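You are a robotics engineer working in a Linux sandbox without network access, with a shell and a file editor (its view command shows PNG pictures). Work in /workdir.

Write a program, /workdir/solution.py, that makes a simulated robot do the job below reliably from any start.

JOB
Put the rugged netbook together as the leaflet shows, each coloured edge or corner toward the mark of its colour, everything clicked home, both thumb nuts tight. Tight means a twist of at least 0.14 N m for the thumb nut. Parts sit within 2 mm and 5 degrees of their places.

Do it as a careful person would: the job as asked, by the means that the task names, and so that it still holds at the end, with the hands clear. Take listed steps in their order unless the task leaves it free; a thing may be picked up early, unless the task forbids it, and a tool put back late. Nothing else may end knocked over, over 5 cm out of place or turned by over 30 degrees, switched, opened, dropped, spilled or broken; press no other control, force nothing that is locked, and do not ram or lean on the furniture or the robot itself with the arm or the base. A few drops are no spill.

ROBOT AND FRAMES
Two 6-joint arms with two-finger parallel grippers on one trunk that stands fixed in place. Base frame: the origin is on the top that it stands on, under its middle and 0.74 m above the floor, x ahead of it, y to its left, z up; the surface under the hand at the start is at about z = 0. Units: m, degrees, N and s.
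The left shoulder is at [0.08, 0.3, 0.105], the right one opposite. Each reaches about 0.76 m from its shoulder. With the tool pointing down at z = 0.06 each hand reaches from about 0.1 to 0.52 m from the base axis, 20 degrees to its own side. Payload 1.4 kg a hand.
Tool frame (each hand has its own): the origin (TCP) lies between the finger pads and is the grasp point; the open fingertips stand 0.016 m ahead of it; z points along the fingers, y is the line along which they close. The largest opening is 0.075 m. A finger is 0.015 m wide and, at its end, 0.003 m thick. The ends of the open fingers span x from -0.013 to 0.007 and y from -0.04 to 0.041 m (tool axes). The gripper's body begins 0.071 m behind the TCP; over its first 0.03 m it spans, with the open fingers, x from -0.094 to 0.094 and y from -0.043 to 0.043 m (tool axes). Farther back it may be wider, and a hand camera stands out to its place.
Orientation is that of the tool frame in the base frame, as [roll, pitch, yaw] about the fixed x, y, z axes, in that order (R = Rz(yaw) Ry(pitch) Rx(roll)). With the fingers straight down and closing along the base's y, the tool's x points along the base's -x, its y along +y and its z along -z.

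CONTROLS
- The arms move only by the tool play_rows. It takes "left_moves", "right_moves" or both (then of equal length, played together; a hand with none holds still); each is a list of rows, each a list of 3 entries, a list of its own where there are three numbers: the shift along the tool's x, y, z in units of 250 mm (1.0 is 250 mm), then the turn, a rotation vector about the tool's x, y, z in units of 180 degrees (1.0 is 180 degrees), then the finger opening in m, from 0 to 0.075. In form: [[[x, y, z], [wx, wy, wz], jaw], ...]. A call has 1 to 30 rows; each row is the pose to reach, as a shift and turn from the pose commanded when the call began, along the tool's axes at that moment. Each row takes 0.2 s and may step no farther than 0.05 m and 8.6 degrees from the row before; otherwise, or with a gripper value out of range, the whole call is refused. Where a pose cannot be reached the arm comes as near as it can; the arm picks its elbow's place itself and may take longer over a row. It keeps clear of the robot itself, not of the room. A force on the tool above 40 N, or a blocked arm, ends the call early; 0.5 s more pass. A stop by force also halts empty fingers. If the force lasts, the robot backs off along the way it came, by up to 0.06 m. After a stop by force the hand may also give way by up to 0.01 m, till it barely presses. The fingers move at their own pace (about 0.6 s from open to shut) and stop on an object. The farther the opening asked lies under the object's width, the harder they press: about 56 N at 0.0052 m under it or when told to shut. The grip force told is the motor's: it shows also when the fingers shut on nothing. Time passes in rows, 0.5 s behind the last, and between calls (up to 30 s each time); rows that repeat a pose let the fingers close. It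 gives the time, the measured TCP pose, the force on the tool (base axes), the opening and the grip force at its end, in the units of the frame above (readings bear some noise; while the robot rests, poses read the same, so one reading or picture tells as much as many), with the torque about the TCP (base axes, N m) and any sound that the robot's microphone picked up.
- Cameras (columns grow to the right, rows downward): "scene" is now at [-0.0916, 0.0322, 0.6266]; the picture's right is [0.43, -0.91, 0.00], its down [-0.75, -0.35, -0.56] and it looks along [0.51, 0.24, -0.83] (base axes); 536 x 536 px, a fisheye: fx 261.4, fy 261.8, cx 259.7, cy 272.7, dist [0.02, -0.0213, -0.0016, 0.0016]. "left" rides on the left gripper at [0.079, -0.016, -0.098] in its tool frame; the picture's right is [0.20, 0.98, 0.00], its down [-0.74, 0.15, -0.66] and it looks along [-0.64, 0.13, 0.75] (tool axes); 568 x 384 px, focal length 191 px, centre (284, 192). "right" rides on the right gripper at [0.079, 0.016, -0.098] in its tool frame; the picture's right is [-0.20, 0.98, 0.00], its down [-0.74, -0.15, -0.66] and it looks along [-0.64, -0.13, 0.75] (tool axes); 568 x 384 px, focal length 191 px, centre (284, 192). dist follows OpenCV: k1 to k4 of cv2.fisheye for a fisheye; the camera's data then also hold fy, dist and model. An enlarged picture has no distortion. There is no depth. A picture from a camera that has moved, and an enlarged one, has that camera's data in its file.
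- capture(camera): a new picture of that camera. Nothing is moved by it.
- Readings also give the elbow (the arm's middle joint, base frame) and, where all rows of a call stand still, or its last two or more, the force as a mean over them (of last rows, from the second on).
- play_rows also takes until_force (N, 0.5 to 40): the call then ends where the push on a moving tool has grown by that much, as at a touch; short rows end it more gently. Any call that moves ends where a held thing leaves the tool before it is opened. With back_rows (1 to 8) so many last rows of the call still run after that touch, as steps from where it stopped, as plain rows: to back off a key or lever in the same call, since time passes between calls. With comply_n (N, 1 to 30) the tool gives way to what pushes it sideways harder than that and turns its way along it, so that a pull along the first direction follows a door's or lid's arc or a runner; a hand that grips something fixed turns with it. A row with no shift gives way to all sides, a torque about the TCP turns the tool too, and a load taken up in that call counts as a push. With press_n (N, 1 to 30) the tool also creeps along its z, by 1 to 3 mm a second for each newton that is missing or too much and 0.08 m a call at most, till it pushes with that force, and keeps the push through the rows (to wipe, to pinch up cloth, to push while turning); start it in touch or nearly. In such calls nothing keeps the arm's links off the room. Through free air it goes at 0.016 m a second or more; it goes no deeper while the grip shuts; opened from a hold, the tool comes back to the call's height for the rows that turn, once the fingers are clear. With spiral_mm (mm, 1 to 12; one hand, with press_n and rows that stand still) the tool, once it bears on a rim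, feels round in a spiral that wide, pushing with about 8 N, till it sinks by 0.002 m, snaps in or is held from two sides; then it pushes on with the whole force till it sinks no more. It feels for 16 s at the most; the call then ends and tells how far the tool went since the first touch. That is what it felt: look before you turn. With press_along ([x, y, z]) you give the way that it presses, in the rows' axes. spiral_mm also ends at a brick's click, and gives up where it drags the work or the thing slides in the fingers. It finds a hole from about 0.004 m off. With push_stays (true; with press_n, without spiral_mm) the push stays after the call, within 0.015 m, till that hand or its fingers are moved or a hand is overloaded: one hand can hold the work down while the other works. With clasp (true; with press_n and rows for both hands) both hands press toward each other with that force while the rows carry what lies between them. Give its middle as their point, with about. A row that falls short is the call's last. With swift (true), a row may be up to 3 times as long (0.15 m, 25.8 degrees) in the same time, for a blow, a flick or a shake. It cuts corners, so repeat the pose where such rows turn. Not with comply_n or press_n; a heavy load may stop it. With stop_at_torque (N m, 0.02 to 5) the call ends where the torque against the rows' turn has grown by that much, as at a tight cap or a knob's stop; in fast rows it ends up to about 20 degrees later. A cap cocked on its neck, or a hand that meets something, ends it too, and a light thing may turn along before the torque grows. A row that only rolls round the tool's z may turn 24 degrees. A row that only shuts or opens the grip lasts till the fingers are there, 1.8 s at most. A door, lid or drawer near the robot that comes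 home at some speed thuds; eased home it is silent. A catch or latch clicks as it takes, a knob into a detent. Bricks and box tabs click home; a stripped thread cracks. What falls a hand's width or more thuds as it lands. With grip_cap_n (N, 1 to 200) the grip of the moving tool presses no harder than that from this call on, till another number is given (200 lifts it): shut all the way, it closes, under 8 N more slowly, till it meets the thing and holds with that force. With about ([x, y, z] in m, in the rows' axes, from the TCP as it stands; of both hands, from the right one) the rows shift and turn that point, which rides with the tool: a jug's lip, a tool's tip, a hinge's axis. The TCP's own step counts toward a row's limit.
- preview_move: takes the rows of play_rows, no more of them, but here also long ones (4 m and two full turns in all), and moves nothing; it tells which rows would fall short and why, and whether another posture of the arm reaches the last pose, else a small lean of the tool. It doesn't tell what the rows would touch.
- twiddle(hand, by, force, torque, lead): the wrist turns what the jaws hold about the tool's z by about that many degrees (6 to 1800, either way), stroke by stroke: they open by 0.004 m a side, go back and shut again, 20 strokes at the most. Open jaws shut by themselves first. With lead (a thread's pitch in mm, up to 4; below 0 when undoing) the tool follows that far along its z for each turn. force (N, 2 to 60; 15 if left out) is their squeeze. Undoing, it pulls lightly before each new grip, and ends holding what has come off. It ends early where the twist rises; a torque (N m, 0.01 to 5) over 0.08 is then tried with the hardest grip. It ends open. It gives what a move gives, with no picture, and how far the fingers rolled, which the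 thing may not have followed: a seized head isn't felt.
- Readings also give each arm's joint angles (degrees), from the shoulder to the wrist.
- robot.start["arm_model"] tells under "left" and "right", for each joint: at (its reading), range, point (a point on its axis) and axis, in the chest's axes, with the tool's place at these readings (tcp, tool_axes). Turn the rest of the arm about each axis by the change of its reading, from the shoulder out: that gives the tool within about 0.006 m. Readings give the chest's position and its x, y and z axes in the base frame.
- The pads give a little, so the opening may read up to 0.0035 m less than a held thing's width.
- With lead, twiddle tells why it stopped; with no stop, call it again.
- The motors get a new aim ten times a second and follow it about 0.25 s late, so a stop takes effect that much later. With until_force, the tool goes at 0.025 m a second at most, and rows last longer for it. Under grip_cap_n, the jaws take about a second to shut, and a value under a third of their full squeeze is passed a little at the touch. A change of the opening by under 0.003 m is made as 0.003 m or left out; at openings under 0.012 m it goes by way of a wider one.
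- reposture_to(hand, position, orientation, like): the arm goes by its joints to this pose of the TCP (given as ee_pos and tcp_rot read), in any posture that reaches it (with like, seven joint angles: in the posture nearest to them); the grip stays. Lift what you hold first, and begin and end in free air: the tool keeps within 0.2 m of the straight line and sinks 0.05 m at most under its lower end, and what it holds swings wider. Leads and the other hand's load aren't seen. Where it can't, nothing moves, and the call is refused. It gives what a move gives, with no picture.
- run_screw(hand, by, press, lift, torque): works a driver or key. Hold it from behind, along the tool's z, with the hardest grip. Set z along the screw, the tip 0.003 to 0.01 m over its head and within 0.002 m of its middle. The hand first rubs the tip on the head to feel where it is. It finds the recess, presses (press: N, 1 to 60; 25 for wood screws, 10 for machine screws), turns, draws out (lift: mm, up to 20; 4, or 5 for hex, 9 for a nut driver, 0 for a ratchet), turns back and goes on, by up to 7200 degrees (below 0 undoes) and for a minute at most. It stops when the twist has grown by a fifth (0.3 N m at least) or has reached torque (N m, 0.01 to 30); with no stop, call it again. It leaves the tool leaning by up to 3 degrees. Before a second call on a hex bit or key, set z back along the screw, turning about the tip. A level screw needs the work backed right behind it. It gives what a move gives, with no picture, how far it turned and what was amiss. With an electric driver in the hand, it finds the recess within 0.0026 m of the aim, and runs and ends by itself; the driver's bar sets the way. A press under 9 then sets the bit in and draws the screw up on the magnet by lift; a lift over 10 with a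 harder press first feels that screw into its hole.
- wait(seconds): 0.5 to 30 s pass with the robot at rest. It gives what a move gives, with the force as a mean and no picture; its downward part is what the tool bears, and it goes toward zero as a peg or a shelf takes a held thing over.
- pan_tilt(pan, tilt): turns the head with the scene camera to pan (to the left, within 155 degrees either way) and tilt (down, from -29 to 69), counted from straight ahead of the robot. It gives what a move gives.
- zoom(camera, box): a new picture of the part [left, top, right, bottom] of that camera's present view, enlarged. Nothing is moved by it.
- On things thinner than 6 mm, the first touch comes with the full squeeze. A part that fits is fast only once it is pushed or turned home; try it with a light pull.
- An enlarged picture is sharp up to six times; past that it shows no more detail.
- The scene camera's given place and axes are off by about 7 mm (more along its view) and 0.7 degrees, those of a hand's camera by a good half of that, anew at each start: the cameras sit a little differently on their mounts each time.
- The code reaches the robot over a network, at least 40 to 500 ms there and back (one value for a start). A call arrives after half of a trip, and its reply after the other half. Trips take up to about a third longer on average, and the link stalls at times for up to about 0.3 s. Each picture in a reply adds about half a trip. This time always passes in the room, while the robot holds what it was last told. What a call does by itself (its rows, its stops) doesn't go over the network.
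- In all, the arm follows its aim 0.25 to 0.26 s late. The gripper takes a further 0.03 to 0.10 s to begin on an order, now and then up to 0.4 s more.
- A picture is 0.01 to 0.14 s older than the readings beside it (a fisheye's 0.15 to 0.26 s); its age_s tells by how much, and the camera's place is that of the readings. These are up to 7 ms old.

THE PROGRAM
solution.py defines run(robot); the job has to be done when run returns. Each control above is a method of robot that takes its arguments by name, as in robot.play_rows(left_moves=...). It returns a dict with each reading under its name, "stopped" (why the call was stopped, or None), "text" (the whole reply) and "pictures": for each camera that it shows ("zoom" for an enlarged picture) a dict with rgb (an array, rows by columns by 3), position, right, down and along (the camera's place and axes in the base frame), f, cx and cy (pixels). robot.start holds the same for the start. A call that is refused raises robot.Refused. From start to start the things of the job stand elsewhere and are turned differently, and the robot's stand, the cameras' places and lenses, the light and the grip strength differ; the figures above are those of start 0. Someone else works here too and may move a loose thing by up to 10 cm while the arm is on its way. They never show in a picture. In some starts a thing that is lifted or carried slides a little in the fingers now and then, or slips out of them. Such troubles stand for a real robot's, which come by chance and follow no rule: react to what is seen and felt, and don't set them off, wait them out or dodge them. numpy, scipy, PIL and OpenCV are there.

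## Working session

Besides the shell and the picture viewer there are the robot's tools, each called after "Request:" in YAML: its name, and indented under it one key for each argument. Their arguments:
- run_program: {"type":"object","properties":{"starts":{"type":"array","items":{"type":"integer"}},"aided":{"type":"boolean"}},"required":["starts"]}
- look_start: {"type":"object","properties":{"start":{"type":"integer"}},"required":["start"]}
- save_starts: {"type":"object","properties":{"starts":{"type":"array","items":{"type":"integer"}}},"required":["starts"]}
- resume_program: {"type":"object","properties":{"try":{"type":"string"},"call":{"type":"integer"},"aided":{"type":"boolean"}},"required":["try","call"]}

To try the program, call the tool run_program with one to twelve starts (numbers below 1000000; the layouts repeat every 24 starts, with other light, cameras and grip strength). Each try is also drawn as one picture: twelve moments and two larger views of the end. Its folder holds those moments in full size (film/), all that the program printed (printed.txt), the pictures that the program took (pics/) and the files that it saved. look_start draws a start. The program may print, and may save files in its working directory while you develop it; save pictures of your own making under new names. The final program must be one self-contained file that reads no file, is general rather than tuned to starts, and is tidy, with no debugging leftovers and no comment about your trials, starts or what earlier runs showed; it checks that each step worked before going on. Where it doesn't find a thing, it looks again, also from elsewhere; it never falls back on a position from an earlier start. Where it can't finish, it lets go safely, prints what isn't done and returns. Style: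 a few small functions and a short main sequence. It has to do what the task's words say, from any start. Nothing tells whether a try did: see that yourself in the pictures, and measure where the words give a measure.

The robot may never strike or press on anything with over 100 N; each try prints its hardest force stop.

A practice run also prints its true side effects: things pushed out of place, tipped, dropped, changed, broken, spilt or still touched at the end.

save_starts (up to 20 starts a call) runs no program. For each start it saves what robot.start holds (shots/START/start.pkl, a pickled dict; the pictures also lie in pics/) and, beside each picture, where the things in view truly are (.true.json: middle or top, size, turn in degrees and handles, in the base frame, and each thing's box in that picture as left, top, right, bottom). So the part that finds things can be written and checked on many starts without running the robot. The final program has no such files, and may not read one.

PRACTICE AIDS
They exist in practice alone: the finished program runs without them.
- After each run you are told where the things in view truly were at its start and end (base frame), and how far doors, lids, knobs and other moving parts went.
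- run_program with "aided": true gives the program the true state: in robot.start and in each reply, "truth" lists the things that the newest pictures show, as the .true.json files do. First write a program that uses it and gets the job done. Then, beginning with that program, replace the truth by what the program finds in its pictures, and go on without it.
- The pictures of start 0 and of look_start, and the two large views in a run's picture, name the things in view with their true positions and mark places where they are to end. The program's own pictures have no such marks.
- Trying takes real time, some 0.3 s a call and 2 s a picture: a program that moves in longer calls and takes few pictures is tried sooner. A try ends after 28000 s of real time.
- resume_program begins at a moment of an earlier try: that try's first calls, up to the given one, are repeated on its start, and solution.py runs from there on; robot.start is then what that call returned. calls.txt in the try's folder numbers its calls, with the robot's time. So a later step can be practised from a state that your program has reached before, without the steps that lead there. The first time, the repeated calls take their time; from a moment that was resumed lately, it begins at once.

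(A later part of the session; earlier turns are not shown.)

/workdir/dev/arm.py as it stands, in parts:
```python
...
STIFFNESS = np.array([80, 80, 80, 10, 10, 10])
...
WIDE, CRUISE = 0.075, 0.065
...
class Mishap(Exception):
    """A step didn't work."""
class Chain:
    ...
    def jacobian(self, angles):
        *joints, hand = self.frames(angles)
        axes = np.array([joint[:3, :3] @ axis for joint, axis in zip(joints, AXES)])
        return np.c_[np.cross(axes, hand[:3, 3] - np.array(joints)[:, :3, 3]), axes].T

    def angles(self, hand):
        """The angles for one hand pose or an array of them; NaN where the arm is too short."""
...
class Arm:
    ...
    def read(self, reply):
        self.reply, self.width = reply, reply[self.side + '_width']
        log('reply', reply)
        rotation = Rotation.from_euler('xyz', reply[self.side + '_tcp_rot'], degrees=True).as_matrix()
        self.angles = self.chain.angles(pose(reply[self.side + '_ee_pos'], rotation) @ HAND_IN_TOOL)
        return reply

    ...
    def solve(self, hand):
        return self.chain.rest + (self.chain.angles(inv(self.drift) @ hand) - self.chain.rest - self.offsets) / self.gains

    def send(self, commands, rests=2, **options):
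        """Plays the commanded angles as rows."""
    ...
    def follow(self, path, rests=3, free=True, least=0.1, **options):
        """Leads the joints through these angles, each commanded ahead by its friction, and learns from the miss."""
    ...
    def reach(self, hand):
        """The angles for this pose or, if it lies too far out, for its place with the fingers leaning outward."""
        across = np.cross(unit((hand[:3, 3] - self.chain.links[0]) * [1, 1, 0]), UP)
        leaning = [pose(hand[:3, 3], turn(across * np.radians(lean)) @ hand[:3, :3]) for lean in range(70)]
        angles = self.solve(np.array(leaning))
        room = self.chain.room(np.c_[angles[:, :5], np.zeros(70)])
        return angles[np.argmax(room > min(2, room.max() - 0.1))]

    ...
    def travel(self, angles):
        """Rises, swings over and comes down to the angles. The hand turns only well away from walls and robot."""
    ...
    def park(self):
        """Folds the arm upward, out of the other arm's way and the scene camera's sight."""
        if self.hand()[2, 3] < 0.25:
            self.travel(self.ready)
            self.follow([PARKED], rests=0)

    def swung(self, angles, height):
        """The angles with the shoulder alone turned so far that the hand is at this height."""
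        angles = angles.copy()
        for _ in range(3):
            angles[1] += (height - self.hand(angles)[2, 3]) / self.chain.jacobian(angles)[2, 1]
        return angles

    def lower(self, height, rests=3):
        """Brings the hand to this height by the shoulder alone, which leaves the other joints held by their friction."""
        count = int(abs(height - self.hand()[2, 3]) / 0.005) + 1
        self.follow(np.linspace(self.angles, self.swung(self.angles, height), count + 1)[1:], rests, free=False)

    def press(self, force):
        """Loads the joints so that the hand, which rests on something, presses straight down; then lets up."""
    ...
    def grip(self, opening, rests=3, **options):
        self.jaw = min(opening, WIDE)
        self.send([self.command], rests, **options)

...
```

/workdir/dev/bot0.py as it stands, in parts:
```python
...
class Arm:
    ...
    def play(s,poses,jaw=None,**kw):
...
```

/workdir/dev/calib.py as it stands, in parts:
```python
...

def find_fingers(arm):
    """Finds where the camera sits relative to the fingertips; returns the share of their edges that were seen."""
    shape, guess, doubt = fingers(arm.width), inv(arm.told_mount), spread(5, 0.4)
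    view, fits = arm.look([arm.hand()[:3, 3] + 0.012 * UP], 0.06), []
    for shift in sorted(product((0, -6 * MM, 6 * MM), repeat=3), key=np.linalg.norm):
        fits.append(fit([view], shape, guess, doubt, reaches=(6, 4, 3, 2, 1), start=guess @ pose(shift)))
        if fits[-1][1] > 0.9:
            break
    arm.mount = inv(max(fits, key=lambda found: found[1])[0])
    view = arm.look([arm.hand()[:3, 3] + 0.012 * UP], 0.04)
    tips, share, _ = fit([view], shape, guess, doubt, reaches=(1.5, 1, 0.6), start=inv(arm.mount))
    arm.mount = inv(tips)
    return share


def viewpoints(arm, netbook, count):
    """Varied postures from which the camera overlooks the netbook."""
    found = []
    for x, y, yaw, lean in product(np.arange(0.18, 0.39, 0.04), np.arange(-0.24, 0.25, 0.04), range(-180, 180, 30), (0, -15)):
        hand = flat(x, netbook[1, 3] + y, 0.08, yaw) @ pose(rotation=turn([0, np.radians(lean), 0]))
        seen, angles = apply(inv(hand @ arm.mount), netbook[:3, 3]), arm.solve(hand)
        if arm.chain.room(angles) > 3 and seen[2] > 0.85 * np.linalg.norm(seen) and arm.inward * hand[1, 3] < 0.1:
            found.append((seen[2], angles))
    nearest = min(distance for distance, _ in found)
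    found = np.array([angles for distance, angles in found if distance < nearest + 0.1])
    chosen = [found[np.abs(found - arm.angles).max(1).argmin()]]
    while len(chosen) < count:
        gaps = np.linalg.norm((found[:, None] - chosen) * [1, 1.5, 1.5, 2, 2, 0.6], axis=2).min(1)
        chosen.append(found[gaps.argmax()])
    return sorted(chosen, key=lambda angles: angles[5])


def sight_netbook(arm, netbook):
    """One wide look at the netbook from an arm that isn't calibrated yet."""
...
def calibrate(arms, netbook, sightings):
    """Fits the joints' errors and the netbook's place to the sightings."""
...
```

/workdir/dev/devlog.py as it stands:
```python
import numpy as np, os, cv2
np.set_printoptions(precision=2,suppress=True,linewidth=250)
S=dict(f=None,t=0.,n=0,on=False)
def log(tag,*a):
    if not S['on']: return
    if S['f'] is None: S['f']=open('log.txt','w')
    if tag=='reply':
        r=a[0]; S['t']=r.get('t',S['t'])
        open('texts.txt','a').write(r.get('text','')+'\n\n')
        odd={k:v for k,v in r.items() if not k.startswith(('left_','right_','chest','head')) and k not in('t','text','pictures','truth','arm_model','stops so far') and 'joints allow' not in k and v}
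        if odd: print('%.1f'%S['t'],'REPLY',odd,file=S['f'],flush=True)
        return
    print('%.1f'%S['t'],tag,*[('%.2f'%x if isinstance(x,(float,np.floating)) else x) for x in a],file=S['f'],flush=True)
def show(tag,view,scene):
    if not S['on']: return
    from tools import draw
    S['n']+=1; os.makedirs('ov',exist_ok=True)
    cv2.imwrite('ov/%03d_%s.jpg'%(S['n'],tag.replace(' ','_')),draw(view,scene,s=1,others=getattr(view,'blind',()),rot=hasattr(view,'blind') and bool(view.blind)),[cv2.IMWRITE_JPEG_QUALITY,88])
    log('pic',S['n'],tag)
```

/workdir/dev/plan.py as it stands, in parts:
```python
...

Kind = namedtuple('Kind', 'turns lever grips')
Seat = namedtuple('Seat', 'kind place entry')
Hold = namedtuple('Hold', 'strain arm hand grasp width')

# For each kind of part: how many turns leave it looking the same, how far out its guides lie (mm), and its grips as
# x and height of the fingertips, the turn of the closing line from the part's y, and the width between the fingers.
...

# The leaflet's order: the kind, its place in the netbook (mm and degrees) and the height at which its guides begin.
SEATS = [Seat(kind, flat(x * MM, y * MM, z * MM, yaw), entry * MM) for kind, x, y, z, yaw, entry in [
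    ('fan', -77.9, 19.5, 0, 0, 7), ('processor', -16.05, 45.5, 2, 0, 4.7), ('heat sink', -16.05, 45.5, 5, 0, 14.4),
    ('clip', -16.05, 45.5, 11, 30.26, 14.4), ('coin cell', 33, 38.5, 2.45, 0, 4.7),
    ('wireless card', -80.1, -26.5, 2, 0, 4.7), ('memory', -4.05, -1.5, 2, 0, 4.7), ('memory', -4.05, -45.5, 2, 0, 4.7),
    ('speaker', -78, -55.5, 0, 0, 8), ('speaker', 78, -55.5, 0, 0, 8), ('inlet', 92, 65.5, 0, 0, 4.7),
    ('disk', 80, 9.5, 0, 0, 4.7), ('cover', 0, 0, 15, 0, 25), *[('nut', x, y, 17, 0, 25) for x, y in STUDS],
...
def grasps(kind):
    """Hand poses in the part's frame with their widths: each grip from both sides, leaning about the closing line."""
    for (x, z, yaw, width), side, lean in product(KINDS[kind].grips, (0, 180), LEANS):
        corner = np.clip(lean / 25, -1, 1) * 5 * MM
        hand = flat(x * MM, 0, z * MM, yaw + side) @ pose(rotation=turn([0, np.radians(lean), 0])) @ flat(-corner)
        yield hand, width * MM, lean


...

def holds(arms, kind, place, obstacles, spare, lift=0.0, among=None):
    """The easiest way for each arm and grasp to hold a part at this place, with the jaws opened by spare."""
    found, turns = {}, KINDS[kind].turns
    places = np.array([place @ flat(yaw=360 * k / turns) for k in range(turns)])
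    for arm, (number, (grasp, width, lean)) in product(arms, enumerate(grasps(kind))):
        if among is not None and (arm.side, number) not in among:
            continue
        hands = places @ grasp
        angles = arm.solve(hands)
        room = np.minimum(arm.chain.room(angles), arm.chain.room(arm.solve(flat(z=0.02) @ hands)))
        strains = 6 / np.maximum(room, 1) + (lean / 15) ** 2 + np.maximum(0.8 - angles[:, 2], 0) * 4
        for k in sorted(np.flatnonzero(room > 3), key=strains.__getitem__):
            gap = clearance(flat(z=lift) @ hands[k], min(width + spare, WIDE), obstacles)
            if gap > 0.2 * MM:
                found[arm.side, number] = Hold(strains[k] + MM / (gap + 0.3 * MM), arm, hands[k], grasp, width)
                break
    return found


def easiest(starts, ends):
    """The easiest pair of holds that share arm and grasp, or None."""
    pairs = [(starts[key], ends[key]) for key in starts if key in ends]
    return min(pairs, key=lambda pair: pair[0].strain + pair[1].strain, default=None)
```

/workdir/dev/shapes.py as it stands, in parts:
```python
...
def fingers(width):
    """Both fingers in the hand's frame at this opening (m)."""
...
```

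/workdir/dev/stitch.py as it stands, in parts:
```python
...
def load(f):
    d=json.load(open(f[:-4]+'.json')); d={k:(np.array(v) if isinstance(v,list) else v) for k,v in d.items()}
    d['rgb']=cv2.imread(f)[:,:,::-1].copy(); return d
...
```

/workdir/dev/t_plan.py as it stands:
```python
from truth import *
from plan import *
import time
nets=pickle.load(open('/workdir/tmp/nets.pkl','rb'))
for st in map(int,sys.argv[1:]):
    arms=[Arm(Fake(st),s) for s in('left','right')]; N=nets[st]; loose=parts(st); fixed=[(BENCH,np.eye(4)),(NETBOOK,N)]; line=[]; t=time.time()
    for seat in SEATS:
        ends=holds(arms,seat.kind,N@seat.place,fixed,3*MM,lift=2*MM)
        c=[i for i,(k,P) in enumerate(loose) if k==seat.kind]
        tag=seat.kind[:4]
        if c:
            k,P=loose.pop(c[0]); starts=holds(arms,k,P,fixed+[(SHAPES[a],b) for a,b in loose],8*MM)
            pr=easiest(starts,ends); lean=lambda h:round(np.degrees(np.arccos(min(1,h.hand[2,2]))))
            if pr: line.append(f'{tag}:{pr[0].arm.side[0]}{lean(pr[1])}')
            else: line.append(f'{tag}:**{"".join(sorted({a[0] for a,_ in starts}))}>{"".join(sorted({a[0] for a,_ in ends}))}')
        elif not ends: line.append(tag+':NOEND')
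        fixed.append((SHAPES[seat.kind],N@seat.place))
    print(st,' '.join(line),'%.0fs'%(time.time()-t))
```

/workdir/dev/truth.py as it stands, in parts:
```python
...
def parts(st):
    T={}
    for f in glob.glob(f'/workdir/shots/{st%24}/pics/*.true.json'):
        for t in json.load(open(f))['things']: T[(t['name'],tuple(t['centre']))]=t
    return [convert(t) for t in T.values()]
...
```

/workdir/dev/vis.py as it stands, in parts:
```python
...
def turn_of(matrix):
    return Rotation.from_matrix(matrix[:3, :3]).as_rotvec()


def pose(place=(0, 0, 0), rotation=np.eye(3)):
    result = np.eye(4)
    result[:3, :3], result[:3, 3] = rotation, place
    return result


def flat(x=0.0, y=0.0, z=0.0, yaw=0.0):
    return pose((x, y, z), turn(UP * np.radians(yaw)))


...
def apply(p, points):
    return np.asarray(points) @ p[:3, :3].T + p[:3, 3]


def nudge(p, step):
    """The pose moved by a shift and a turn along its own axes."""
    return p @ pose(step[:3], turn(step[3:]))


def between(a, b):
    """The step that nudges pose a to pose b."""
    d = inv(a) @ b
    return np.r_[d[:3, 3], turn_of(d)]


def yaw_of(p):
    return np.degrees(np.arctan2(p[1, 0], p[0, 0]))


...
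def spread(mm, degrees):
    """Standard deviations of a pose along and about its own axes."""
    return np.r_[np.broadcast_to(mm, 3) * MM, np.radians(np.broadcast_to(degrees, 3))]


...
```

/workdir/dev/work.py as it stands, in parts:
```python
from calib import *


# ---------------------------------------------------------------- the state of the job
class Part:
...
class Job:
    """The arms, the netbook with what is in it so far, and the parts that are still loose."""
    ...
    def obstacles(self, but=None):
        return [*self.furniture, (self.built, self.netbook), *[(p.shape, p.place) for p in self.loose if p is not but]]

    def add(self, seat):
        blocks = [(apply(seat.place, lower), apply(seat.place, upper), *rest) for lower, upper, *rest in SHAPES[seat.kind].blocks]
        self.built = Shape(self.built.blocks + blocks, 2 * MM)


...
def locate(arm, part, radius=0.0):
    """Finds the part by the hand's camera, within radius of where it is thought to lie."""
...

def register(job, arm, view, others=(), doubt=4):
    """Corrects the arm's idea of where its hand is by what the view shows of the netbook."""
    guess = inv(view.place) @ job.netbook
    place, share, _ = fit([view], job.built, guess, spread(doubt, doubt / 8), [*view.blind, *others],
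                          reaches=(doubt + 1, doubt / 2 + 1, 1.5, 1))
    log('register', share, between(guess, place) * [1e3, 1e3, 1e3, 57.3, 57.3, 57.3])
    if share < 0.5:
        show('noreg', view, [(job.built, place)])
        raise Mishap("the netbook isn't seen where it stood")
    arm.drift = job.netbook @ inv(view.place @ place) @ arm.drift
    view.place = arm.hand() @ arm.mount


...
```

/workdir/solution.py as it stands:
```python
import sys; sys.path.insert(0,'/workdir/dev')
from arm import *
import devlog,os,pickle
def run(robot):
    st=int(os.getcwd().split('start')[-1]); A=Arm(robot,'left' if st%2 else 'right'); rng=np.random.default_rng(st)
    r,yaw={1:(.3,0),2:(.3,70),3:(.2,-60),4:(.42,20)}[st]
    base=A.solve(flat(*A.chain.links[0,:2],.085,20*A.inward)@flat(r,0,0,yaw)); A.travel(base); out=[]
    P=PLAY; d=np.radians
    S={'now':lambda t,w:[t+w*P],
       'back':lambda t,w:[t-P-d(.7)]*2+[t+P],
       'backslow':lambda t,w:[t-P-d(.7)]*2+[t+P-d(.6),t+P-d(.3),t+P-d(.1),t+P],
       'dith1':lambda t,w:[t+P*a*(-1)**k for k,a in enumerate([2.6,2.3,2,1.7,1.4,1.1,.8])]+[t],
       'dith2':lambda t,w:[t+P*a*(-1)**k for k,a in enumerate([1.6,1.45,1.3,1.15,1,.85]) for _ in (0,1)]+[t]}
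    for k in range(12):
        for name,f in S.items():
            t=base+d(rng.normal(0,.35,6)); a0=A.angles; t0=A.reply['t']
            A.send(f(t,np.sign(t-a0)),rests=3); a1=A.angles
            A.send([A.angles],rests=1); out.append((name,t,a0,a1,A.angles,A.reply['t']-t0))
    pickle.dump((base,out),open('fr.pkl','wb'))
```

```bash
cd /workdir; python - <<'E'
p='/workdir/dev/calib.py'; s=open(p).read()
old=s[s.index("def find_fingers"):s.index("def viewpoints")]
new='''def find_fingers(arm):
    """Finds where the camera sits relative to the fingertips; returns the share of their edges that were seen."""
    arm.mount = arm.told_mount
    view, guess = arm.look([arm.hand()[:3, 3] + 0.012 * UP], 0.04), inv(arm.mount)
    fits = [fit([view], fingers(arm.width), guess, spread(5, 0.4), reaches=(6, 4, 3, 2, 1, 0.6), start=guess @ pose(shift))
            for shift in product((-8 * MM, -3 * MM, 3 * MM, 8 * MM), repeat=3)]
    tips, share, _ = max(fits, key=lambda found: found[1])
    arm.mount = inv(tips)
    return share


'''
s=s.replace(old,new); open(p,'w').write(s)
p='/workdir/dev/plan.py'; s=open(p).read()
old=s[s.index("Kind = namedtuple"):s.index("Seat = namedtuple")]
s=s.replace(old,"Kind = namedtuple('Kind', 'turns lever proud grips')\n")
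old=s[s.index("# For each kind of part"):s.index("# The leaflet's order")]
new='''# For each kind of part: how many turns leave it looking the same, how far out its guides lie, how far above its seat
# the hand lets it go (mm), and its grips as x and height of the fingertips, the turn of the closing line from the
# part's y, and the width between the fingers.
KINDS = {
    'fan': Kind(2, 30, 0, [(0, 2.5, 0, 50), (0, 2.5, 90, 50)]),
    'processor': Kind(1, 18, 0, [(0, -1.8, 0, 35), (0, -1.8, 90, 35)]),
    'heat sink': Kind(1, 28, 0, [(-4, -1, 0, 40.2)]),
    'clip': Kind(2, 28, 0, [(0, -1.5, 90, 65.8), (0, -1, 0, 10.8)]),
    'coin cell': Kind(24, 0, 0, [(0, -0.3, 0, 20)]),
    'wireless card': Kind(1, 15, 0, [(0, -1.8, 0, 26.9), (0, -1.8, 90, 30)]),
    'memory': Kind(1, 34, 0, [(0, -1.8, 0, 29.9), (0, -1.8, 90, 67.8)]),
    'speaker': Kind(2, 24, 0, [(0, 3.5, 0, 15.8), (0, 3.5, 90, 56)]),
    'inlet': Kind(1, 8, 0, [(0, 6.2, 90, 13.8)]),
    'disk': Kind(1, 39, 0, [(0, 2, 90, 54)]),
    'cover': Kind(1, 70, 0, [(0, 3.5, 0, 13)]),
    'nut': Kind(24, 0, 4, [(0, 2.5, 0, 19.6)]),
    'battery': Kind(1, 60, 6, [(0, 14.5, 0, 47.4)]),
    'foot': Kind(24, 0, 0, [(0, 3.5, 0, 18)]),
    'fingertips': Kind(24, 0, 0, [(0, 0, 0, 0)]),
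}

'''
s=s.replace(old,new); open(p,'w').write(s)

p='/workdir/dev/work.py'; s=open(p).read()
s=s[:s.index("def register(job")]+'''def register(job, arm, view, doubt, others=()):
    """Corrects the arm's idea of where its hand is by what the view shows of the netbook."""
    guess = inv(view.place) @ job.netbook
    place, share, _ = fit([view], job.built, guess, spread(doubt, doubt / 6), [*view.blind, *others],
                          reaches=(doubt + 2, doubt / 2 + 1.5, 1.5, 1))
    log('register', share, between(guess, place) * U)
    if share < 0.5:
        show('noreg', view, [(job.built, place)])
        raise Mishap("the netbook isn't seen where it stood")
    arm.drift = job.netbook @ inv(view.place @ place) @ arm.drift
    view.place = arm.hand() @ arm.mount


def regauge(job, arm, view, kind, grasp, reach):
    """The grasp as the view shows it, since the part may have slid between the fingers."""
    closing = np.abs(grasp[:3, 1]) > 0.7
    doubt = spread(np.where(closing, 0.3, reach / 2), np.where(closing, reach, 0.3) * [1, 1, 0.01 if KINDS[kind].turns > 2 else 1])
    behind = [(job.built, inv(view.place) @ job.netbook)]
    place, share, _ = fit([view], SHAPES[kind], inv(grasp @ arm.mount), doubt, view.blind + behind,
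                          reaches=(reach, 0.6 * reach, 1, 0.6, 0.6))
    log('regauge', share, between(inv(grasp @ arm.mount), place) * U)
    show('held', view, [(SHAPES[kind], place), *behind])
    if share < 0.35:
        raise Mishap(f"the {kind} isn't seen between the fingers")
    return inv(arm.mount @ place)


def survey_hand(job, arm, kind, grasp, thorough):
    """Looks at the netbook and at the part that the hand holds over it; returns the grasp."""
    held, corners = [(SHAPES[kind], inv(grasp @ arm.mount))], apply(arm.hand(), arm.load)
    view = arm.look(corners, 0.2 if thorough else 0.05)
    register(job, arm, view, 5 if thorough else 1.2, held)
    return regauge(job, arm, arm.look(corners, 0.008) if thorough else view, kind, grasp, 5 if thorough else 1.5)


# ---------------------------------------------------------------- moving parts

def settle(arm, goal, rise, tolerance, lever):
    """Corrects the posture until the shoulder alone would lower the hand to the goal; returns how far it was off."""
    errors = []
    for attempt in range(14):
        landing = arm.swung(arm.angles, goal[2, 3])
        miss = np.r_[goal[:3, 3] - arm.hand(landing)[:3, 3], turn_of(goal @ inv(arm.hand(landing)))]
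        error = np.linalg.norm(miss[:2]) + abs(miss[5]) * lever * MM
        above, tilt = arm.hand()[2, 3] - goal[2, 3], np.degrees(np.linalg.norm(miss[3:5]))
        errors.append(error + max(above - 2 * rise, 0))
        log('align', attempt, miss * U, 'above', above * 1e3)
        if error > 5 * MM or tilt > 1.5 + attempt / 10 or not 0.45 * rise < above < 2 * rise:
            arm.follow([arm.swung(arm.reach(goal), goal[2, 3] + rise)])
        elif error > tolerance * (1 + attempt / 8):
            steps = np.linalg.solve(arm.chain.jacobian(landing)[np.ix_([2, 0, 1, 5], [1, 3, 4, 5])], miss[[2, 0, 1, 5]])
            arm.follow([arm.angles + np.r_[0, 0, 0, steps[1:]]])
        else:
            return errors[0]
    raise Mishap(f"the {arm.side} hand doesn't settle")


def descend(arm, height):
    """Lowers the hand to within a millimetre of this height, unless something is in the way."""
    aim = height - 0.4 * MM
    for _ in range(3):
        arm.lower(aim)
        excess = arm.hand()[2, 3] - height
        if excess < 0.8 * MM:
            break
        aim -= min(0.8 * excess, 2 * MM)


def take(arm, part, grasp, width):
    """From above the part, brings the fingers round it and shuts them; returns the grasp as it came about."""
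    rise = part.shape.corners[:, 2].max() - grasp[2, 3] + 0.007
    arm.jaw = min(width + 0.01, WIDE)
    for _ in range(3):
        if settle(arm, part.place @ grasp, rise, 1.2 * MM, width / MM / 2) < 4 * MM:
            break
        if not locate(arm, part):
            raise Mishap(f'the {part.kind} is no longer seen')
    descend(arm, (part.place @ grasp)[2, 3])
    slip = between(grasp, inv(part.place) @ arm.hand())
    arm.grip(0.0, rests=2)
    log('gripped', slip * U, arm.width * 1e3, width * 1e3, arm.reply[arm.side + '_grip_force'])
    if not -5 * MM < arm.width - width < 1.5 * MM:
        raise Mishap(f"the fingers didn't close on the {part.kind} as they should")
    return nudge(grasp, slip * [1, 0, 1, 0, 1, 0])


def pick(job, part, hold):
    """Goes to the part, takes it and lifts it; returns the grasp."""
    arm = hold.arm
    arm.jaw, arm.drift = min(hold.width + 0.024, WIDE), np.eye(4)
    part.place = hold.hand @ inv(hold.grasp)
    arm.travel(arm.swung(arm.reach(hold.hand), hold.hand[2, 3] + 0.04))
    if not locate(arm, part, 0.04):
        raise Mishap(f"the {part.kind} isn't where it lay")
    grasp = take(arm, part, hold.grasp, hold.width)
    arm.load = apply(inv(grasp), part.shape.corners)
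    arm.lower(arm.hand()[2, 3] + 0.02, rests=0)
    return grasp


def wiggle(arm):
    """Shakes the wrist a little, to help a part that rests on the edge of its guides to slide in."""
    ways = np.array([[1, 0, 1], [0, 1, -1], [-1, 0, 1], [0, -1, -1], [0.5, 0, 0.5], [0, 0.5, 0], [0, 0, 0]])
    arm.send([arm.command + np.r_[0, 0, 0, way * (arm.play[3:] + 0.02)] for way in ways for _ in range(2)], rests=1)


def insert(job, seat, hold, grasp):
    """Carries the held part to its seat and sets it in, trying again till it is seen to lie within its guides."""
    arm, kind = hold.arm, KINDS[seat.kind]
    place = flat(z=kind.proud * MM) @ hold.hand @ inv(hold.grasp)
    depth = job.netbook[2, 3] + seat.entry - place[2, 3]
    entry = flat(z=depth) @ place
    arm.travel(arm.swung(arm.reach(entry @ grasp), (entry @ grasp)[2, 3] + 0.025))
    for attempt in range(6):
        for look in range(4):
            grasp = survey_hand(job, arm, seat.kind, grasp, look == 0)
            if settle(arm, entry @ grasp, 0.008, 0.6 * MM, kind.lever) < 2.5 * MM and look:
                break
        level = (place @ grasp)[2, 3]
        arm.lower(level + depth - 5 * MM)
        log('touch', (arm.hand()[2, 3] - level) * 1e3, 'depth', depth * 1e3)
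        if arm.hand()[2, 3] > level + max(depth - 2.5 * MM, 1.2 * MM):
            wiggle(arm)
            log('wiggled', (arm.hand()[2, 3] - level) * 1e3)
        if depth > 4 * MM and arm.hand()[2, 3] < level + depth - 1.5 * MM:
            arm.lower(level - 3 * MM)
        grasp = survey_hand(job, arm, seat.kind, grasp, False)
        off = between(place, arm.hand() @ inv(grasp))
        log('SEATED', attempt, off * U)
        if off[2] < max(1.5 * MM, depth / 3) and np.linalg.norm(off[:2]) < 1.5 * MM:
            return grasp
        arm.lower(level + depth + 0.012)
    raise Mishap(f"the {seat.kind} doesn't go into its seat")


def release(arm, width, rise=0.02):
    arm.grip(width + 4 * MM, rests=2)
    arm.load = np.zeros((0, 3))
    arm.lower(arm.hand()[2, 3] + rise, rests=1)


def push_home(job, seat, last, force=37):
    """Presses on the middle of the seated part with the shut fingertips."""
    top = job.netbook @ seat.place @ flat(z=PUSH_HEIGHTS.get(seat.kind, 0) * MM or SHAPES[seat.kind].corners[:, 2].max())
    options = holds(job.arms, 'fingertips', top, job.obstacles(), 0, 3 * MM, near=last).values()
    hold = min(options, key=lambda hold: hold.strain)
    arm = job.use(hold.arm)
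    arm.jaw = 0.0
    log('push', arm.side, np.degrees(arm.solve(hold.hand) - arm.angles), hold.strain)
    if np.abs(between(arm.hand(), hold.hand)[3:]).max() > 0.2 or arm is not last:
        arm.travel(arm.swung(arm.reach(hold.hand), top[2, 3] + 0.02))
        register(job, arm, arm.look(), 5)
    settle(arm, hold.hand, 0.01, 1.5 * MM, 0)
    arm.lower(top[2, 3] - 3 * MM)
    before = arm.hand()[2, 3] - top[2, 3]
    arm.press(force)
    log('PUSHED', before * 1e3, (arm.hand()[2, 3] - top[2, 3]) * 1e3, between(hold.hand, arm.hand()) * U)
    arm.lower(top[2, 3] + 0.02, rests=1)
    return arm


PUSH_HEIGHTS = {'heat sink': 6}


def stroke_for(arms, place):
    """The arm that can turn a nut at this place the farthest, and the hand's poses for that clockwise stroke."""
    grasp, runs = next(grasp for grasp, _, lean in grasps('nut') if lean == 0), []
    hands = np.array([place @ flat(yaw=-yaw) @ grasp for yaw in range(0, 720, 5)])
    for arm in arms:
        room = np.minimum(arm.chain.room(arm.solve(hands)), arm.chain.room(arm.solve(flat(z=0.015) @ hands)))
        ends = np.flatnonzero(np.diff(np.r_[0, room > 4, 0])).reshape(-1, 2)
        runs += [(arm, hands[first:last]) for first, last in ends]
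    return *max(runs, key=lambda run: len(run[1])), grasp


def twist(arm, axis, angle, drop, **options):
    """Turns the hand clockwise by this many degrees about an upright axis, sinking as it goes."""
    pivot, hand = flat(*axis[:2]), arm.hand()
    shares = np.linspace(0, 1, int(abs(angle) / 7) + 2)[1:]
    arm.follow([arm.solve(pivot @ flat(z=-drop * share, yaw=-angle * share) @ inv(pivot) @ hand) for share in shares], free=False, **options)
'''
s=s.replace("from calib import *\n","from calib import *\nU = [1e3, 1e3, 1e3, 57.3, 57.3, 57.3]\n")
s=s.replace('''    def add(self, seat):''','''    def use(self, arm):
        """Clears the way for this arm."""
        for other in self.arms:
            if other is not arm:
                other.park()
        return arm

    def add(self, seat):''')
open(p,'w').write(s)
p='/workdir/dev/plan.py'; s=open(p).read()
s=s.replace("lift=0.0, among=None):","lift=0.0, among=None, near=None):")
s=s.replace("""np.maximum(0.8 - angles[:, 2], 0) * 4
""","""np.maximum(0.8 - angles[:, 2], 0) * 4
        if near:
            strains += np.abs(angles - arm.angles).max(1) if arm is near else 2
""")
open(p,'w').write(s)
E
cat > dev/exp5.py <<'E'
import sys; sys.path.insert(0,'/workdir/dev')
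from work import *
import devlog,os,pickle,truth,traceback
def setup(robot,count=4):
    devlog.S['on']=True
    st=int(os.getcwd().split('start')[-1]); job=Job(robot); N=pickle.load(open('/workdir/tmp/nets.pkl','rb'))[st%24]; N[2,3]=BOARD_HEIGHT
    for A in job.arms: log('fingers',find_fingers(A),A.mount[:3,3]*1e3)
    S=[]
    for A,B in zip(job.arms,job.arms[::-1]):
        B.park()
        for H in viewpoints(A,N,count):
            A.travel(H); S.append(sight_netbook(A,N)); log('sight',S[-1][3])
    job.netbook=N=calibrate(job.arms,N,S); log('N',N[:3,3]*1e3,yaw_of(N))
    job.loose=[Part(k,P) for k,P in truth.parts(st)]
    return job,st
def check(job,A,seat,tag):
    P=Part(seat.kind,job.netbook@seat.place); place=P.place
    register(job,A,A.look(),2); locate(A,P); log('CHECK',tag,between(place,P.place)*U); return P
def pull(job,A,seat,P):
    H=holds([A],seat.kind,P.place,job.obstacles(),3*MM,lift=1*MM,near=A)
    if seat.kind=='battery':
        g=flat(z=17.5*MM); H={k:Hold(abs(A.solve(P.place@flat(yaw=k)@g)-A.angles).max(),A,P.place@flat(yaw=k)@g,flat(yaw=k)@g,.0474) for k in (0,180)}
    h=min(H.values(),key=lambda h:np.nan_to_num(h.strain,nan=99)); P.place=h.hand@inv(h.grasp); A.grip(h.width+.006)
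    if np.abs(between(A.hand(),h.hand)[3:]).max()>.2:
        A.travel(A.swung(A.reach(h.hand),h.hand[2,3]+.025)); locate(A,P)
    settle(A,P.place@h.grasp,.012,.8*MM,h.width/MM/2); descend(A,(P.place@h.grasp)[2,3]); A.grip(0.,rests=2)
    z=A.hand()[2,3]; out=[]
    for d in (.004,.007,.011):
        A.lower(z+d); out.append('%.1f %s'%((A.hand()[2,3]-z)*1e3,A.reply[A.side+'_mean force']))
        if A.hand()[2,3]-z>.0025+d/10: break
    log('PULL',A.width*1e3,*out)
    v=A.look(apply(P.place,P.shape.corners),.02); show('pull',v,[(P.shape,inv(v.place)@P.place)])
    A.lower(z-.003); release(A,h.width)
def screw(job,seat,n):
    P=Part('nut',job.netbook@seat.place@flat(z=.004)); A,hands,g=stroke_for(job.arms,P.place); job.use(A); span=5*(len(hands)-1); log('STROKE',A.side,span)
    for k in range(12):
        A.jaw=.032; P.place=flat(*P.place[:3,3])@pose(rotation=hands[0][:3,:3]); first=P.place@g
        A.travel(A.swung(A.reach(first),first[2,3]+.018)) if k==0 else None
        if k==0: register(job,A,A.look(),5)
        register(job,A,A.look(),2); locate(A,P); log('NUT',k,between(job.netbook@seat.place,P.place)[:3]*1e3)
        low=between(job.netbook@seat.place,P.place)[2]<.0008
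        A.grip(.03,rests=1,grip_cap_n=14)
        got=take(A,P,g,.0196); axis=(A.hand()@inv(got))[:3,3]
        for part in range(3):
            twist(A,axis,span/3,.001,rests=2); r=A.reply
            log('TWIST',np.degrees(A.command-A.angles),r[A.side+'_torque'],r[A.side+'_mean force'],A.width*1e3,r[A.side+'_grip_force'],(A.hand()[2,3]-(job.netbook@seat.place)[2,3])*1e3)
        A.grip(.03,rests=2); A.lower(A.hand()[2,3]+.012,rests=1); twist(A,axis,-span,0)
        if low: n-=1
        if n==0: break
    A.grip(.03,rests=1,grip_cap_n=200); P.place=flat(*P.place[:3,3])@pose(rotation=hands[0][:3,:3]); locate(A,P); got=take(A,P,g,.0196); axis=(A.hand()@inv(got))[:3,3]
    for T in (.1,.2,.3,.3,.3,.45,.45,.6,.6,.8,.8,1.,1.):
        a0=A.angles; J=A.chain.jacobian(a0); load=J[5]*-T/STIFFNESS
        A.send([a0+A.sag+load+np.r_[0,0,0,0,0,-A.play[5]]],rests=4); r=A.reply
        log('TORQUE',T,np.degrees(A.angles-a0),r[A.side+'_torque'],A.width*1e3)
    A.send([A.angles+A.sag]); release(A,.022)
def one(job,seat):
    cands=[p for p in job.loose if p.kind==seat.kind]
    ends=holds(job.arms,seat.kind,job.netbook@seat.place,job.obstacles(),3*MM,lift=(KINDS[seat.kind].proud+2.3)*MM)
    prs=[(easiest(holds(job.arms,seat.kind,part.place,job.obstacles(part),8*MM),ends),part) for part in cands]
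    prs=[p for p in prs if p[0]]
    if not prs: log('NO PLAN',seat.kind,len(ends)); return
    (a,b),part=min(prs,key=lambda p:p[0][0].strain+p[0][1].strain)
    A=job.use(a.arm); log('=====',seat.kind,A.side,a.width*1e3,'lean',np.degrees(np.arccos(min(1,b.hand[2,2]))))
    g=pick(job,part,a); job.loose.remove(part)
    insert(job,seat,b,g); release(A,a.width)
    P=check(job,A,seat,'released')
    if seat.kind=='nut': screw(job,seat,2)
    else:
        A=push_home(job,seat,A); A.grip(min(a.width+.01,WIDE)); P=check(job,A,seat,'pushed'); pull(job,A,seat,P)
    job.add(seat)
def run(robot):
    job,st=setup(robot)
    for seat in {9:SEATS[:4]+SEATS[15:16],1:SEATS[4:8],0:SEATS[8:9]+SEATS[10:12]+SEATS[16:18],18:SEATS[12:14]}[st]:
        try: one(job,seat)
        except Mishap as e: log('MISHAP',e)
        except Exception: log('CRASH',traceback.format_exc())
        for A in job.arms:
            if A.hand()[2,3]<.05: A.grip(min(A.width+.01,WIDE)); A.lower(A.hand()[2,3]+.03); A.load=np.zeros((0,3))
    for A in job.arms: A.park()
E
sed -i 's/lift=2\*MM/lift=(KINDS[seat.kind].proud+2.3)*MM/; s/N=nets\[st\];/N=nets[st]; N[2,3]=BOARD_HEIGHT;/' dev/t_plan.py; cd dev; python t_plan.py 0 1 2 6 7 8 9 11 12 18
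```

```text
0 fan:l5 proc:l0 heat:r20 clip:r15 coin:r0 wire:l5 memo:l0 memo:r10 spea:l0 spea:l0 inle:l20 disk:l0 cove:l10 batt:l0 foot:l0 foot:l35 9s
1 fan:l0 proc:l0 heat:r30 clip:l10 coin:l0 wire:l0 memo:l0 memo:l15 spea:l25 spea:l5 inle:**l>lr disk:l0 cove:l0 nut:r15 nut:r5 batt:l0 6s
2 fan:l30 proc:l0 heat:**r>lr clip:l20 coin:l0 wire:l0 memo:l0 memo:l5 spea:l0 spea:r5 inle:l5 disk:**l>lr cove:l0 nut:r15 nut:l0 batt:l0 7s
6 fan:l5 proc:r25 heat:r5 clip:r0 wire:r0 memo:r0 memo:r0 spea:r5 spea:r0 inle:r5 disk:r5 cove:l0 nut:r25 nut:r0 batt:l10 foot:l0 8s
7 fan:l0 proc:l0 heat:r30 clip:l15 coin:l0 wire:l0 memo:l0 memo:l5 spea:l10 spea:r5 inle:**l>lr disk:l0 cove:l0 nut:r15 nut:r5 batt:l0 8s
8 fan:l0 proc:l0 heat:l10 clip:r20 coin:r5 wire:l5 memo:l5 memo:r15 spea:l5 spea:l10 disk:l0 cove:l5 nut:r15 nut:r0 batt:l0 foot:l0 11s
9 fan:l5 proc:l0 heat:**r>lr clip:l20 coin:l5 wire:l0 memo:l0 memo:l15 spea:l0 spea:r5 inle:l5 disk:l0 cove:l0 nut:l0 nut:l0 batt:l0 8s
11 fan:l5 proc:l0 heat:**r>lr clip:r20 coin:r5 wire:l5 memo:l5 memo:r15 spea:l10 spea:r0 inle:**r>lr disk:l0 cove:l0 nut:r15 nut:r0 batt:l0 10s
12 fan:l0 proc:l0 heat:**r>lr clip:l20 coin:l0 wire:l0 memo:l0 memo:l10 spea:r35 spea:l0 inle:r5 disk:l25 cove:l0 nut:l0 nut:r5 batt:l0 7s
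18 proc:l0 heat:r25 clip:r15 coin:r5 wire:l5 memo:l5 memo:r15 spea:l20 spea:l0 disk:l0 cove:l0 nut:r10 nut:r0 batt:l0 foot:l5 foot:l0 8s
```

```bash
cd /workdir; sed -i 's/{9:SEATS/{8:SEATS/' dev/exp5.py; cp dev/exp5.py solution.py
```

```text
(no output)
```

Request:
run_program:
  starts: [8,1,0,18]

```text
start 8: the program ran to its end; ended at 708 s after 410 calls; force stops 0; side effects: fl pack is still touched; picture: runs/017_start8/film.png
truly, at the start (base frame, m): processor middle [0.214, -0.066, 0.014], turned -6.0 degrees; blower fan middle [0.484, 0.28, 0.006], turned -77.0 degrees; copper heat sink middle [0.363, -0.122, 0.008], turned 106.0 degrees; slim disk middle [0.481, 0.175, 0.005], turned 2.0 degrees; speaker middle [0.517, 0.071, 0.006], turned 85.0 degrees; speaker middle [0.465, 0.031, 0.006], turned -61.0 degrees; service cover middle [0.216, 0.498, 0.006], turned 174.0 degrees; spring clip middle [0.209, -0.252, 0.014], turned -36.0 degrees; blue memory board middle [0.279, -0.093, 0.014], turned -96.0 degrees; blue memory board middle [0.268, -0.198, 0.014], turned -96.0 degrees; wireless card middle [0.207, -0.136, 0.014], turned -96.0 degrees; coin cell middle [0.2, -0.195, 0.014], turned -96.0 degrees; thumb nut middle [0.6, -0.26, 0.005], turned 16.0 degrees; thumb nut middle [0.319, -0.334, 0.005], turned -107.0 degrees; netbook battery middle [0.435, 0.45, 0.01], turned -94.0 degrees; rubber foot middle [0.31, 0.345, 0.007], turned 93.0 degrees
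truly, at the end (base frame, m): blower fan middle [0.319, 0.235, 0.029], turned 66.0 degrees; copper heat sink middle [0.318, 0.203, 0.034], turned -90.0 degrees; slim disk middle [0.481, 0.175, 0.005], turned 2.0 degrees; speaker middle [0.517, 0.071, 0.006], turned 85.0 degrees; speaker middle [0.465, 0.031, 0.006], turned -61.0 degrees; service cover middle [0.216, 0.498, 0.006], turned 174.0 degrees; spring clip middle [0.335, 0.169, 0.039], turned -84.0 degrees; blue memory board middle [0.281, -0.092, 0.014], turned -96.0 degrees; blue memory board middle [0.27, -0.197, 0.014], turned -97.0 degrees; wireless card middle [0.209, -0.134, 0.014], turned -97.0 degrees; coin cell middle [0.202, -0.194, 0.014], turned -97.0 degrees; thumb nut middle [0.319, -0.334, 0.005], turned -107.0 degrees; netbook battery middle [0.33, 0.303, 0.422], turned -41.0 degrees; rubber foot middle [0.354, 0.379, 0.007], turned -177.0 degrees; rubber foot middle [0.573, 0.518, 0.007], turned 83.0 degrees; rubber foot middle [0.589, 0.437, 0.007], turned -166.0 degrees

start 1: the program ran to its end; ended at 661 s after 349 calls; force stops 0; side effects: none; picture: runs/017_start1/film.png
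truly, at the start (base frame, m): processor middle [0.231, -0.007, 0.014], turned -2.0 degrees; blower fan middle [0.438, 0.353, 0.006], turned -165.0 degrees; copper heat sink middle [0.461, -0.166, 0.005], turned -173.0 degrees; slim disk middle [0.445, 0.236, 0.005], turned -1.0 degrees; charging inlet middle [0.415, 0.134, 0.006], turned 32.0 degrees; speaker middle [0.494, -0.053, 0.006], turned -147.0 degrees; speaker middle [0.439, 0.075, 0.006], turned 102.0 degrees; service cover middle [0.096, 0.549, 0.006], turned -132.0 degrees; spring clip middle [0.24, -0.193, 0.014], turned -32.0 degrees; blue memory board middle [0.297, -0.03, 0.014], turned -92.0 degrees; blue memory board middle [0.294, -0.135, 0.014], turned -92.0 degrees; wireless card middle [0.229, -0.077, 0.014], turned -92.0 degrees; coin cell middle [0.227, -0.137, 0.014], turned -92.0 degrees; thumb nut middle [0.215, -0.322, 0.005], turned -86.0 degrees; thumb nut middle [0.299, -0.301, 0.005], turned 121.0 degrees; netbook battery middle [0.384, 0.547, 0.01], turned -90.0 degrees
truly, at the end (base frame, m): processor middle [0.231, -0.007, 0.014], turned -2.0 degrees; blower fan middle [0.438, 0.353, 0.006], turned -165.0 degrees; copper heat sink middle [0.461, -0.166, 0.005], turned -173.0 degrees; slim disk middle [0.445, 0.236, 0.005], turned -1.0 degrees; charging inlet middle [0.415, 0.134, 0.006], turned 32.0 degrees; speaker middle [0.494, -0.053, 0.006], turned -147.0 degrees; speaker middle [0.439, 0.075, 0.006], turned 102.0 degrees; service cover middle [0.096, 0.549, 0.006], turned -132.0 degrees; spring clip middle [0.24, -0.193, 0.014], turned -32.0 degrees; blue memory board middle [0.241, 0.201, 0.029], turned -91.0 degrees; blue memory board middle [0.199, 0.201, 0.028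], turned -90.0 degrees; wireless card middle [0.213, 0.28, 0.027], turned -91.0 degrees; coin cell middle [0.28, 0.165, 0.029], turned -28.0 degrees; thumb nut middle [0.215, -0.322, 0.005], turned -86.0 degrees; thumb nut middle [0.299, -0.301, 0.005], turned 121.0 degrees; netbook battery middle [0.384, 0.547, 0.01], turned -90.0 degrees

start 0: the program ran to its end; ended at 460 s after 254 calls; force stops 0; side effects: none; picture: runs/017_start0/film.png
truly, at the start (base frame, m): processor middle [0.176, -0.091, 0.014], turned 7.0 degrees; blower fan middle [0.487, 0.285, 0.006], turned 106.0 degrees; copper heat sink middle [0.374, -0.286, 0.009], turned 82.0 degrees; slim disk middle [0.499, 0.421, 0.005], turned 0.0 degrees; charging inlet middle [0.479, -0.025, 0.006], turned -136.0 degrees; speaker middle [0.139, 0.057, 0.006], turned -3.0 degrees; speaker middle [0.468, 0.171, 0.006], turned 124.0 degrees; service cover middle [0.15, 0.533, 0.006], turned -101.0 degrees; spring clip middle [0.215, -0.272, 0.014], turned -23.0 degrees; blue memory board middle [0.245, -0.102, 0.014], turned -83.0 degrees; blue memory board middle [0.258, -0.206, 0.014], turned -83.0 degrees; wireless card middle [0.185, -0.16, 0.014], turned -83.0 degrees; coin cell middle [0.193, -0.22, 0.014], turned -83.0 degrees; netbook battery middle [0.416, 0.479, 0.01], turned -90.0 degrees; rubber foot middle [0.32, 0.336, 0.007], turned -8.0 degrees; rubber foot middle [0.66, 0.398, 0.007], turned -59.0 degrees
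truly, at the end (base frame, m): processor middle [0.176, -0.091, 0.014], turned 7.0 degrees; blower fan middle [0.487, 0.285, 0.006], turned 106.0 degrees; copper heat sink middle [0.374, -0.286, 0.009], turned 82.0 degrees; slim disk middle [0.297, 0.071, 0.028], turned -90.0 degrees; charging inlet middle [0.355, 0.058, 0.029], turned -90.0 degrees; speaker middle [0.234, 0.229, 0.029], turned 89.0 degrees; speaker middle [0.468, 0.171, 0.006], turned 124.0 degrees; service cover middle [0.15, 0.533, 0.006], turned -101.0 degrees; spring clip middle [0.215, -0.272, 0.014], turned -23.0 degrees; blue memory board middle [0.245, -0.102, 0.014], turned -83.0 degrees; blue memory board middle [0.258, -0.206, 0.014], turned -83.0 degrees; wireless card middle [0.185, -0.16, 0.014], turned -83.0 degrees; coin cell middle [0.193, -0.22, 0.014], turned -83.0 degrees; thumb nut middle [0.573, -0.216, 0.005], turned -85.0 degrees; netbook battery middle [0.416, 0.479, 0.01], turned -90.0 degrees; rubber foot middle [0.224, 0.288, 0.045], turned 77.0 degrees

start 18: the program ran to its end; ended at 210 s after 69 calls; force stops 0; side effects: fl nut0 is still touched; picture: runs/017_start18/film.png
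truly, at the start (base frame, m): processor middle [0.232, -0.052, 0.014], turned -3.0 degrees; copper heat sink middle [0.492, -0.225, 0.003], turned -138.0 degrees; slim disk middle [0.475, 0.11, 0.005], turned -12.0 degrees; speaker middle [0.463, -0.049, 0.006], turned -119.0 degrees; speaker middle [0.487, 0.329, 0.006], turned 179.0 degrees; service cover middle [0.21, 0.517, 0.006], turned 76.0 degrees; spring clip middle [0.236, -0.237, 0.014], turned -34.0 degrees; blue memory board middle [0.298, -0.076, 0.014], turned -93.0 degrees; blue memory board middle [0.292, -0.181, 0.014], turned -93.0 degrees; wireless card middle [0.228, -0.122, 0.014], turned -93.0 degrees; coin cell middle [0.225, -0.182, 0.014], turned -93.0 degrees; thumb nut middle [0.318, -0.317, 0.005], turned 77.0 degrees; thumb nut middle [0.226, -0.327, 0.005], turned -11.0 degrees; netbook battery middle [0.411, 0.432, 0.01], turned -91.0 degrees; rubber foot middle [0.451, 0.292, 0.007], turned -58.0 degrees; rubber foot middle [0.359, 0.571, 0.007], turned 113.0 degrees
truly, at the end (base frame, m): processor middle [0.232, -0.052, 0.014], turned -3.0 degrees; blower fan middle [0.619, 0.457, 0.006], turned 37.0 degrees; copper heat sink middle [0.492, -0.225, 0.003], turned -138.0 degrees; slim disk middle [0.475, 0.11, 0.005], turned -12.0 degrees; speaker middle [0.463, -0.049, 0.006], turned -119.0 degrees; speaker middle [0.487, 0.329, 0.006], turned 179.0 degrees; service cover middle [0.288, 0.151, 0.044], turned -90.0 degrees; spring clip middle [0.236, -0.237, 0.014], turned -34.0 degrees; blue memory board middle [0.298, -0.076, 0.014], turned -93.0 degrees; blue memory board middle [0.292, -0.181, 0.014], turned -93.0 degrees; wireless card middle [0.228, -0.122, 0.014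], turned -93.0 degrees; coin cell middle [0.225, -0.182, 0.014], turned -93.0 degrees; thumb nut middle [0.325, -0.297, 0.449], turned -2.0 degrees; thumb nut middle [0.226, -0.327, 0.005], turned -11.0 degrees; netbook battery middle [0.411, 0.432, 0.01], turned -91.0 degrees; rubber foot middle [0.448, 0.208, 0.007], turned -97.0 degrees
```

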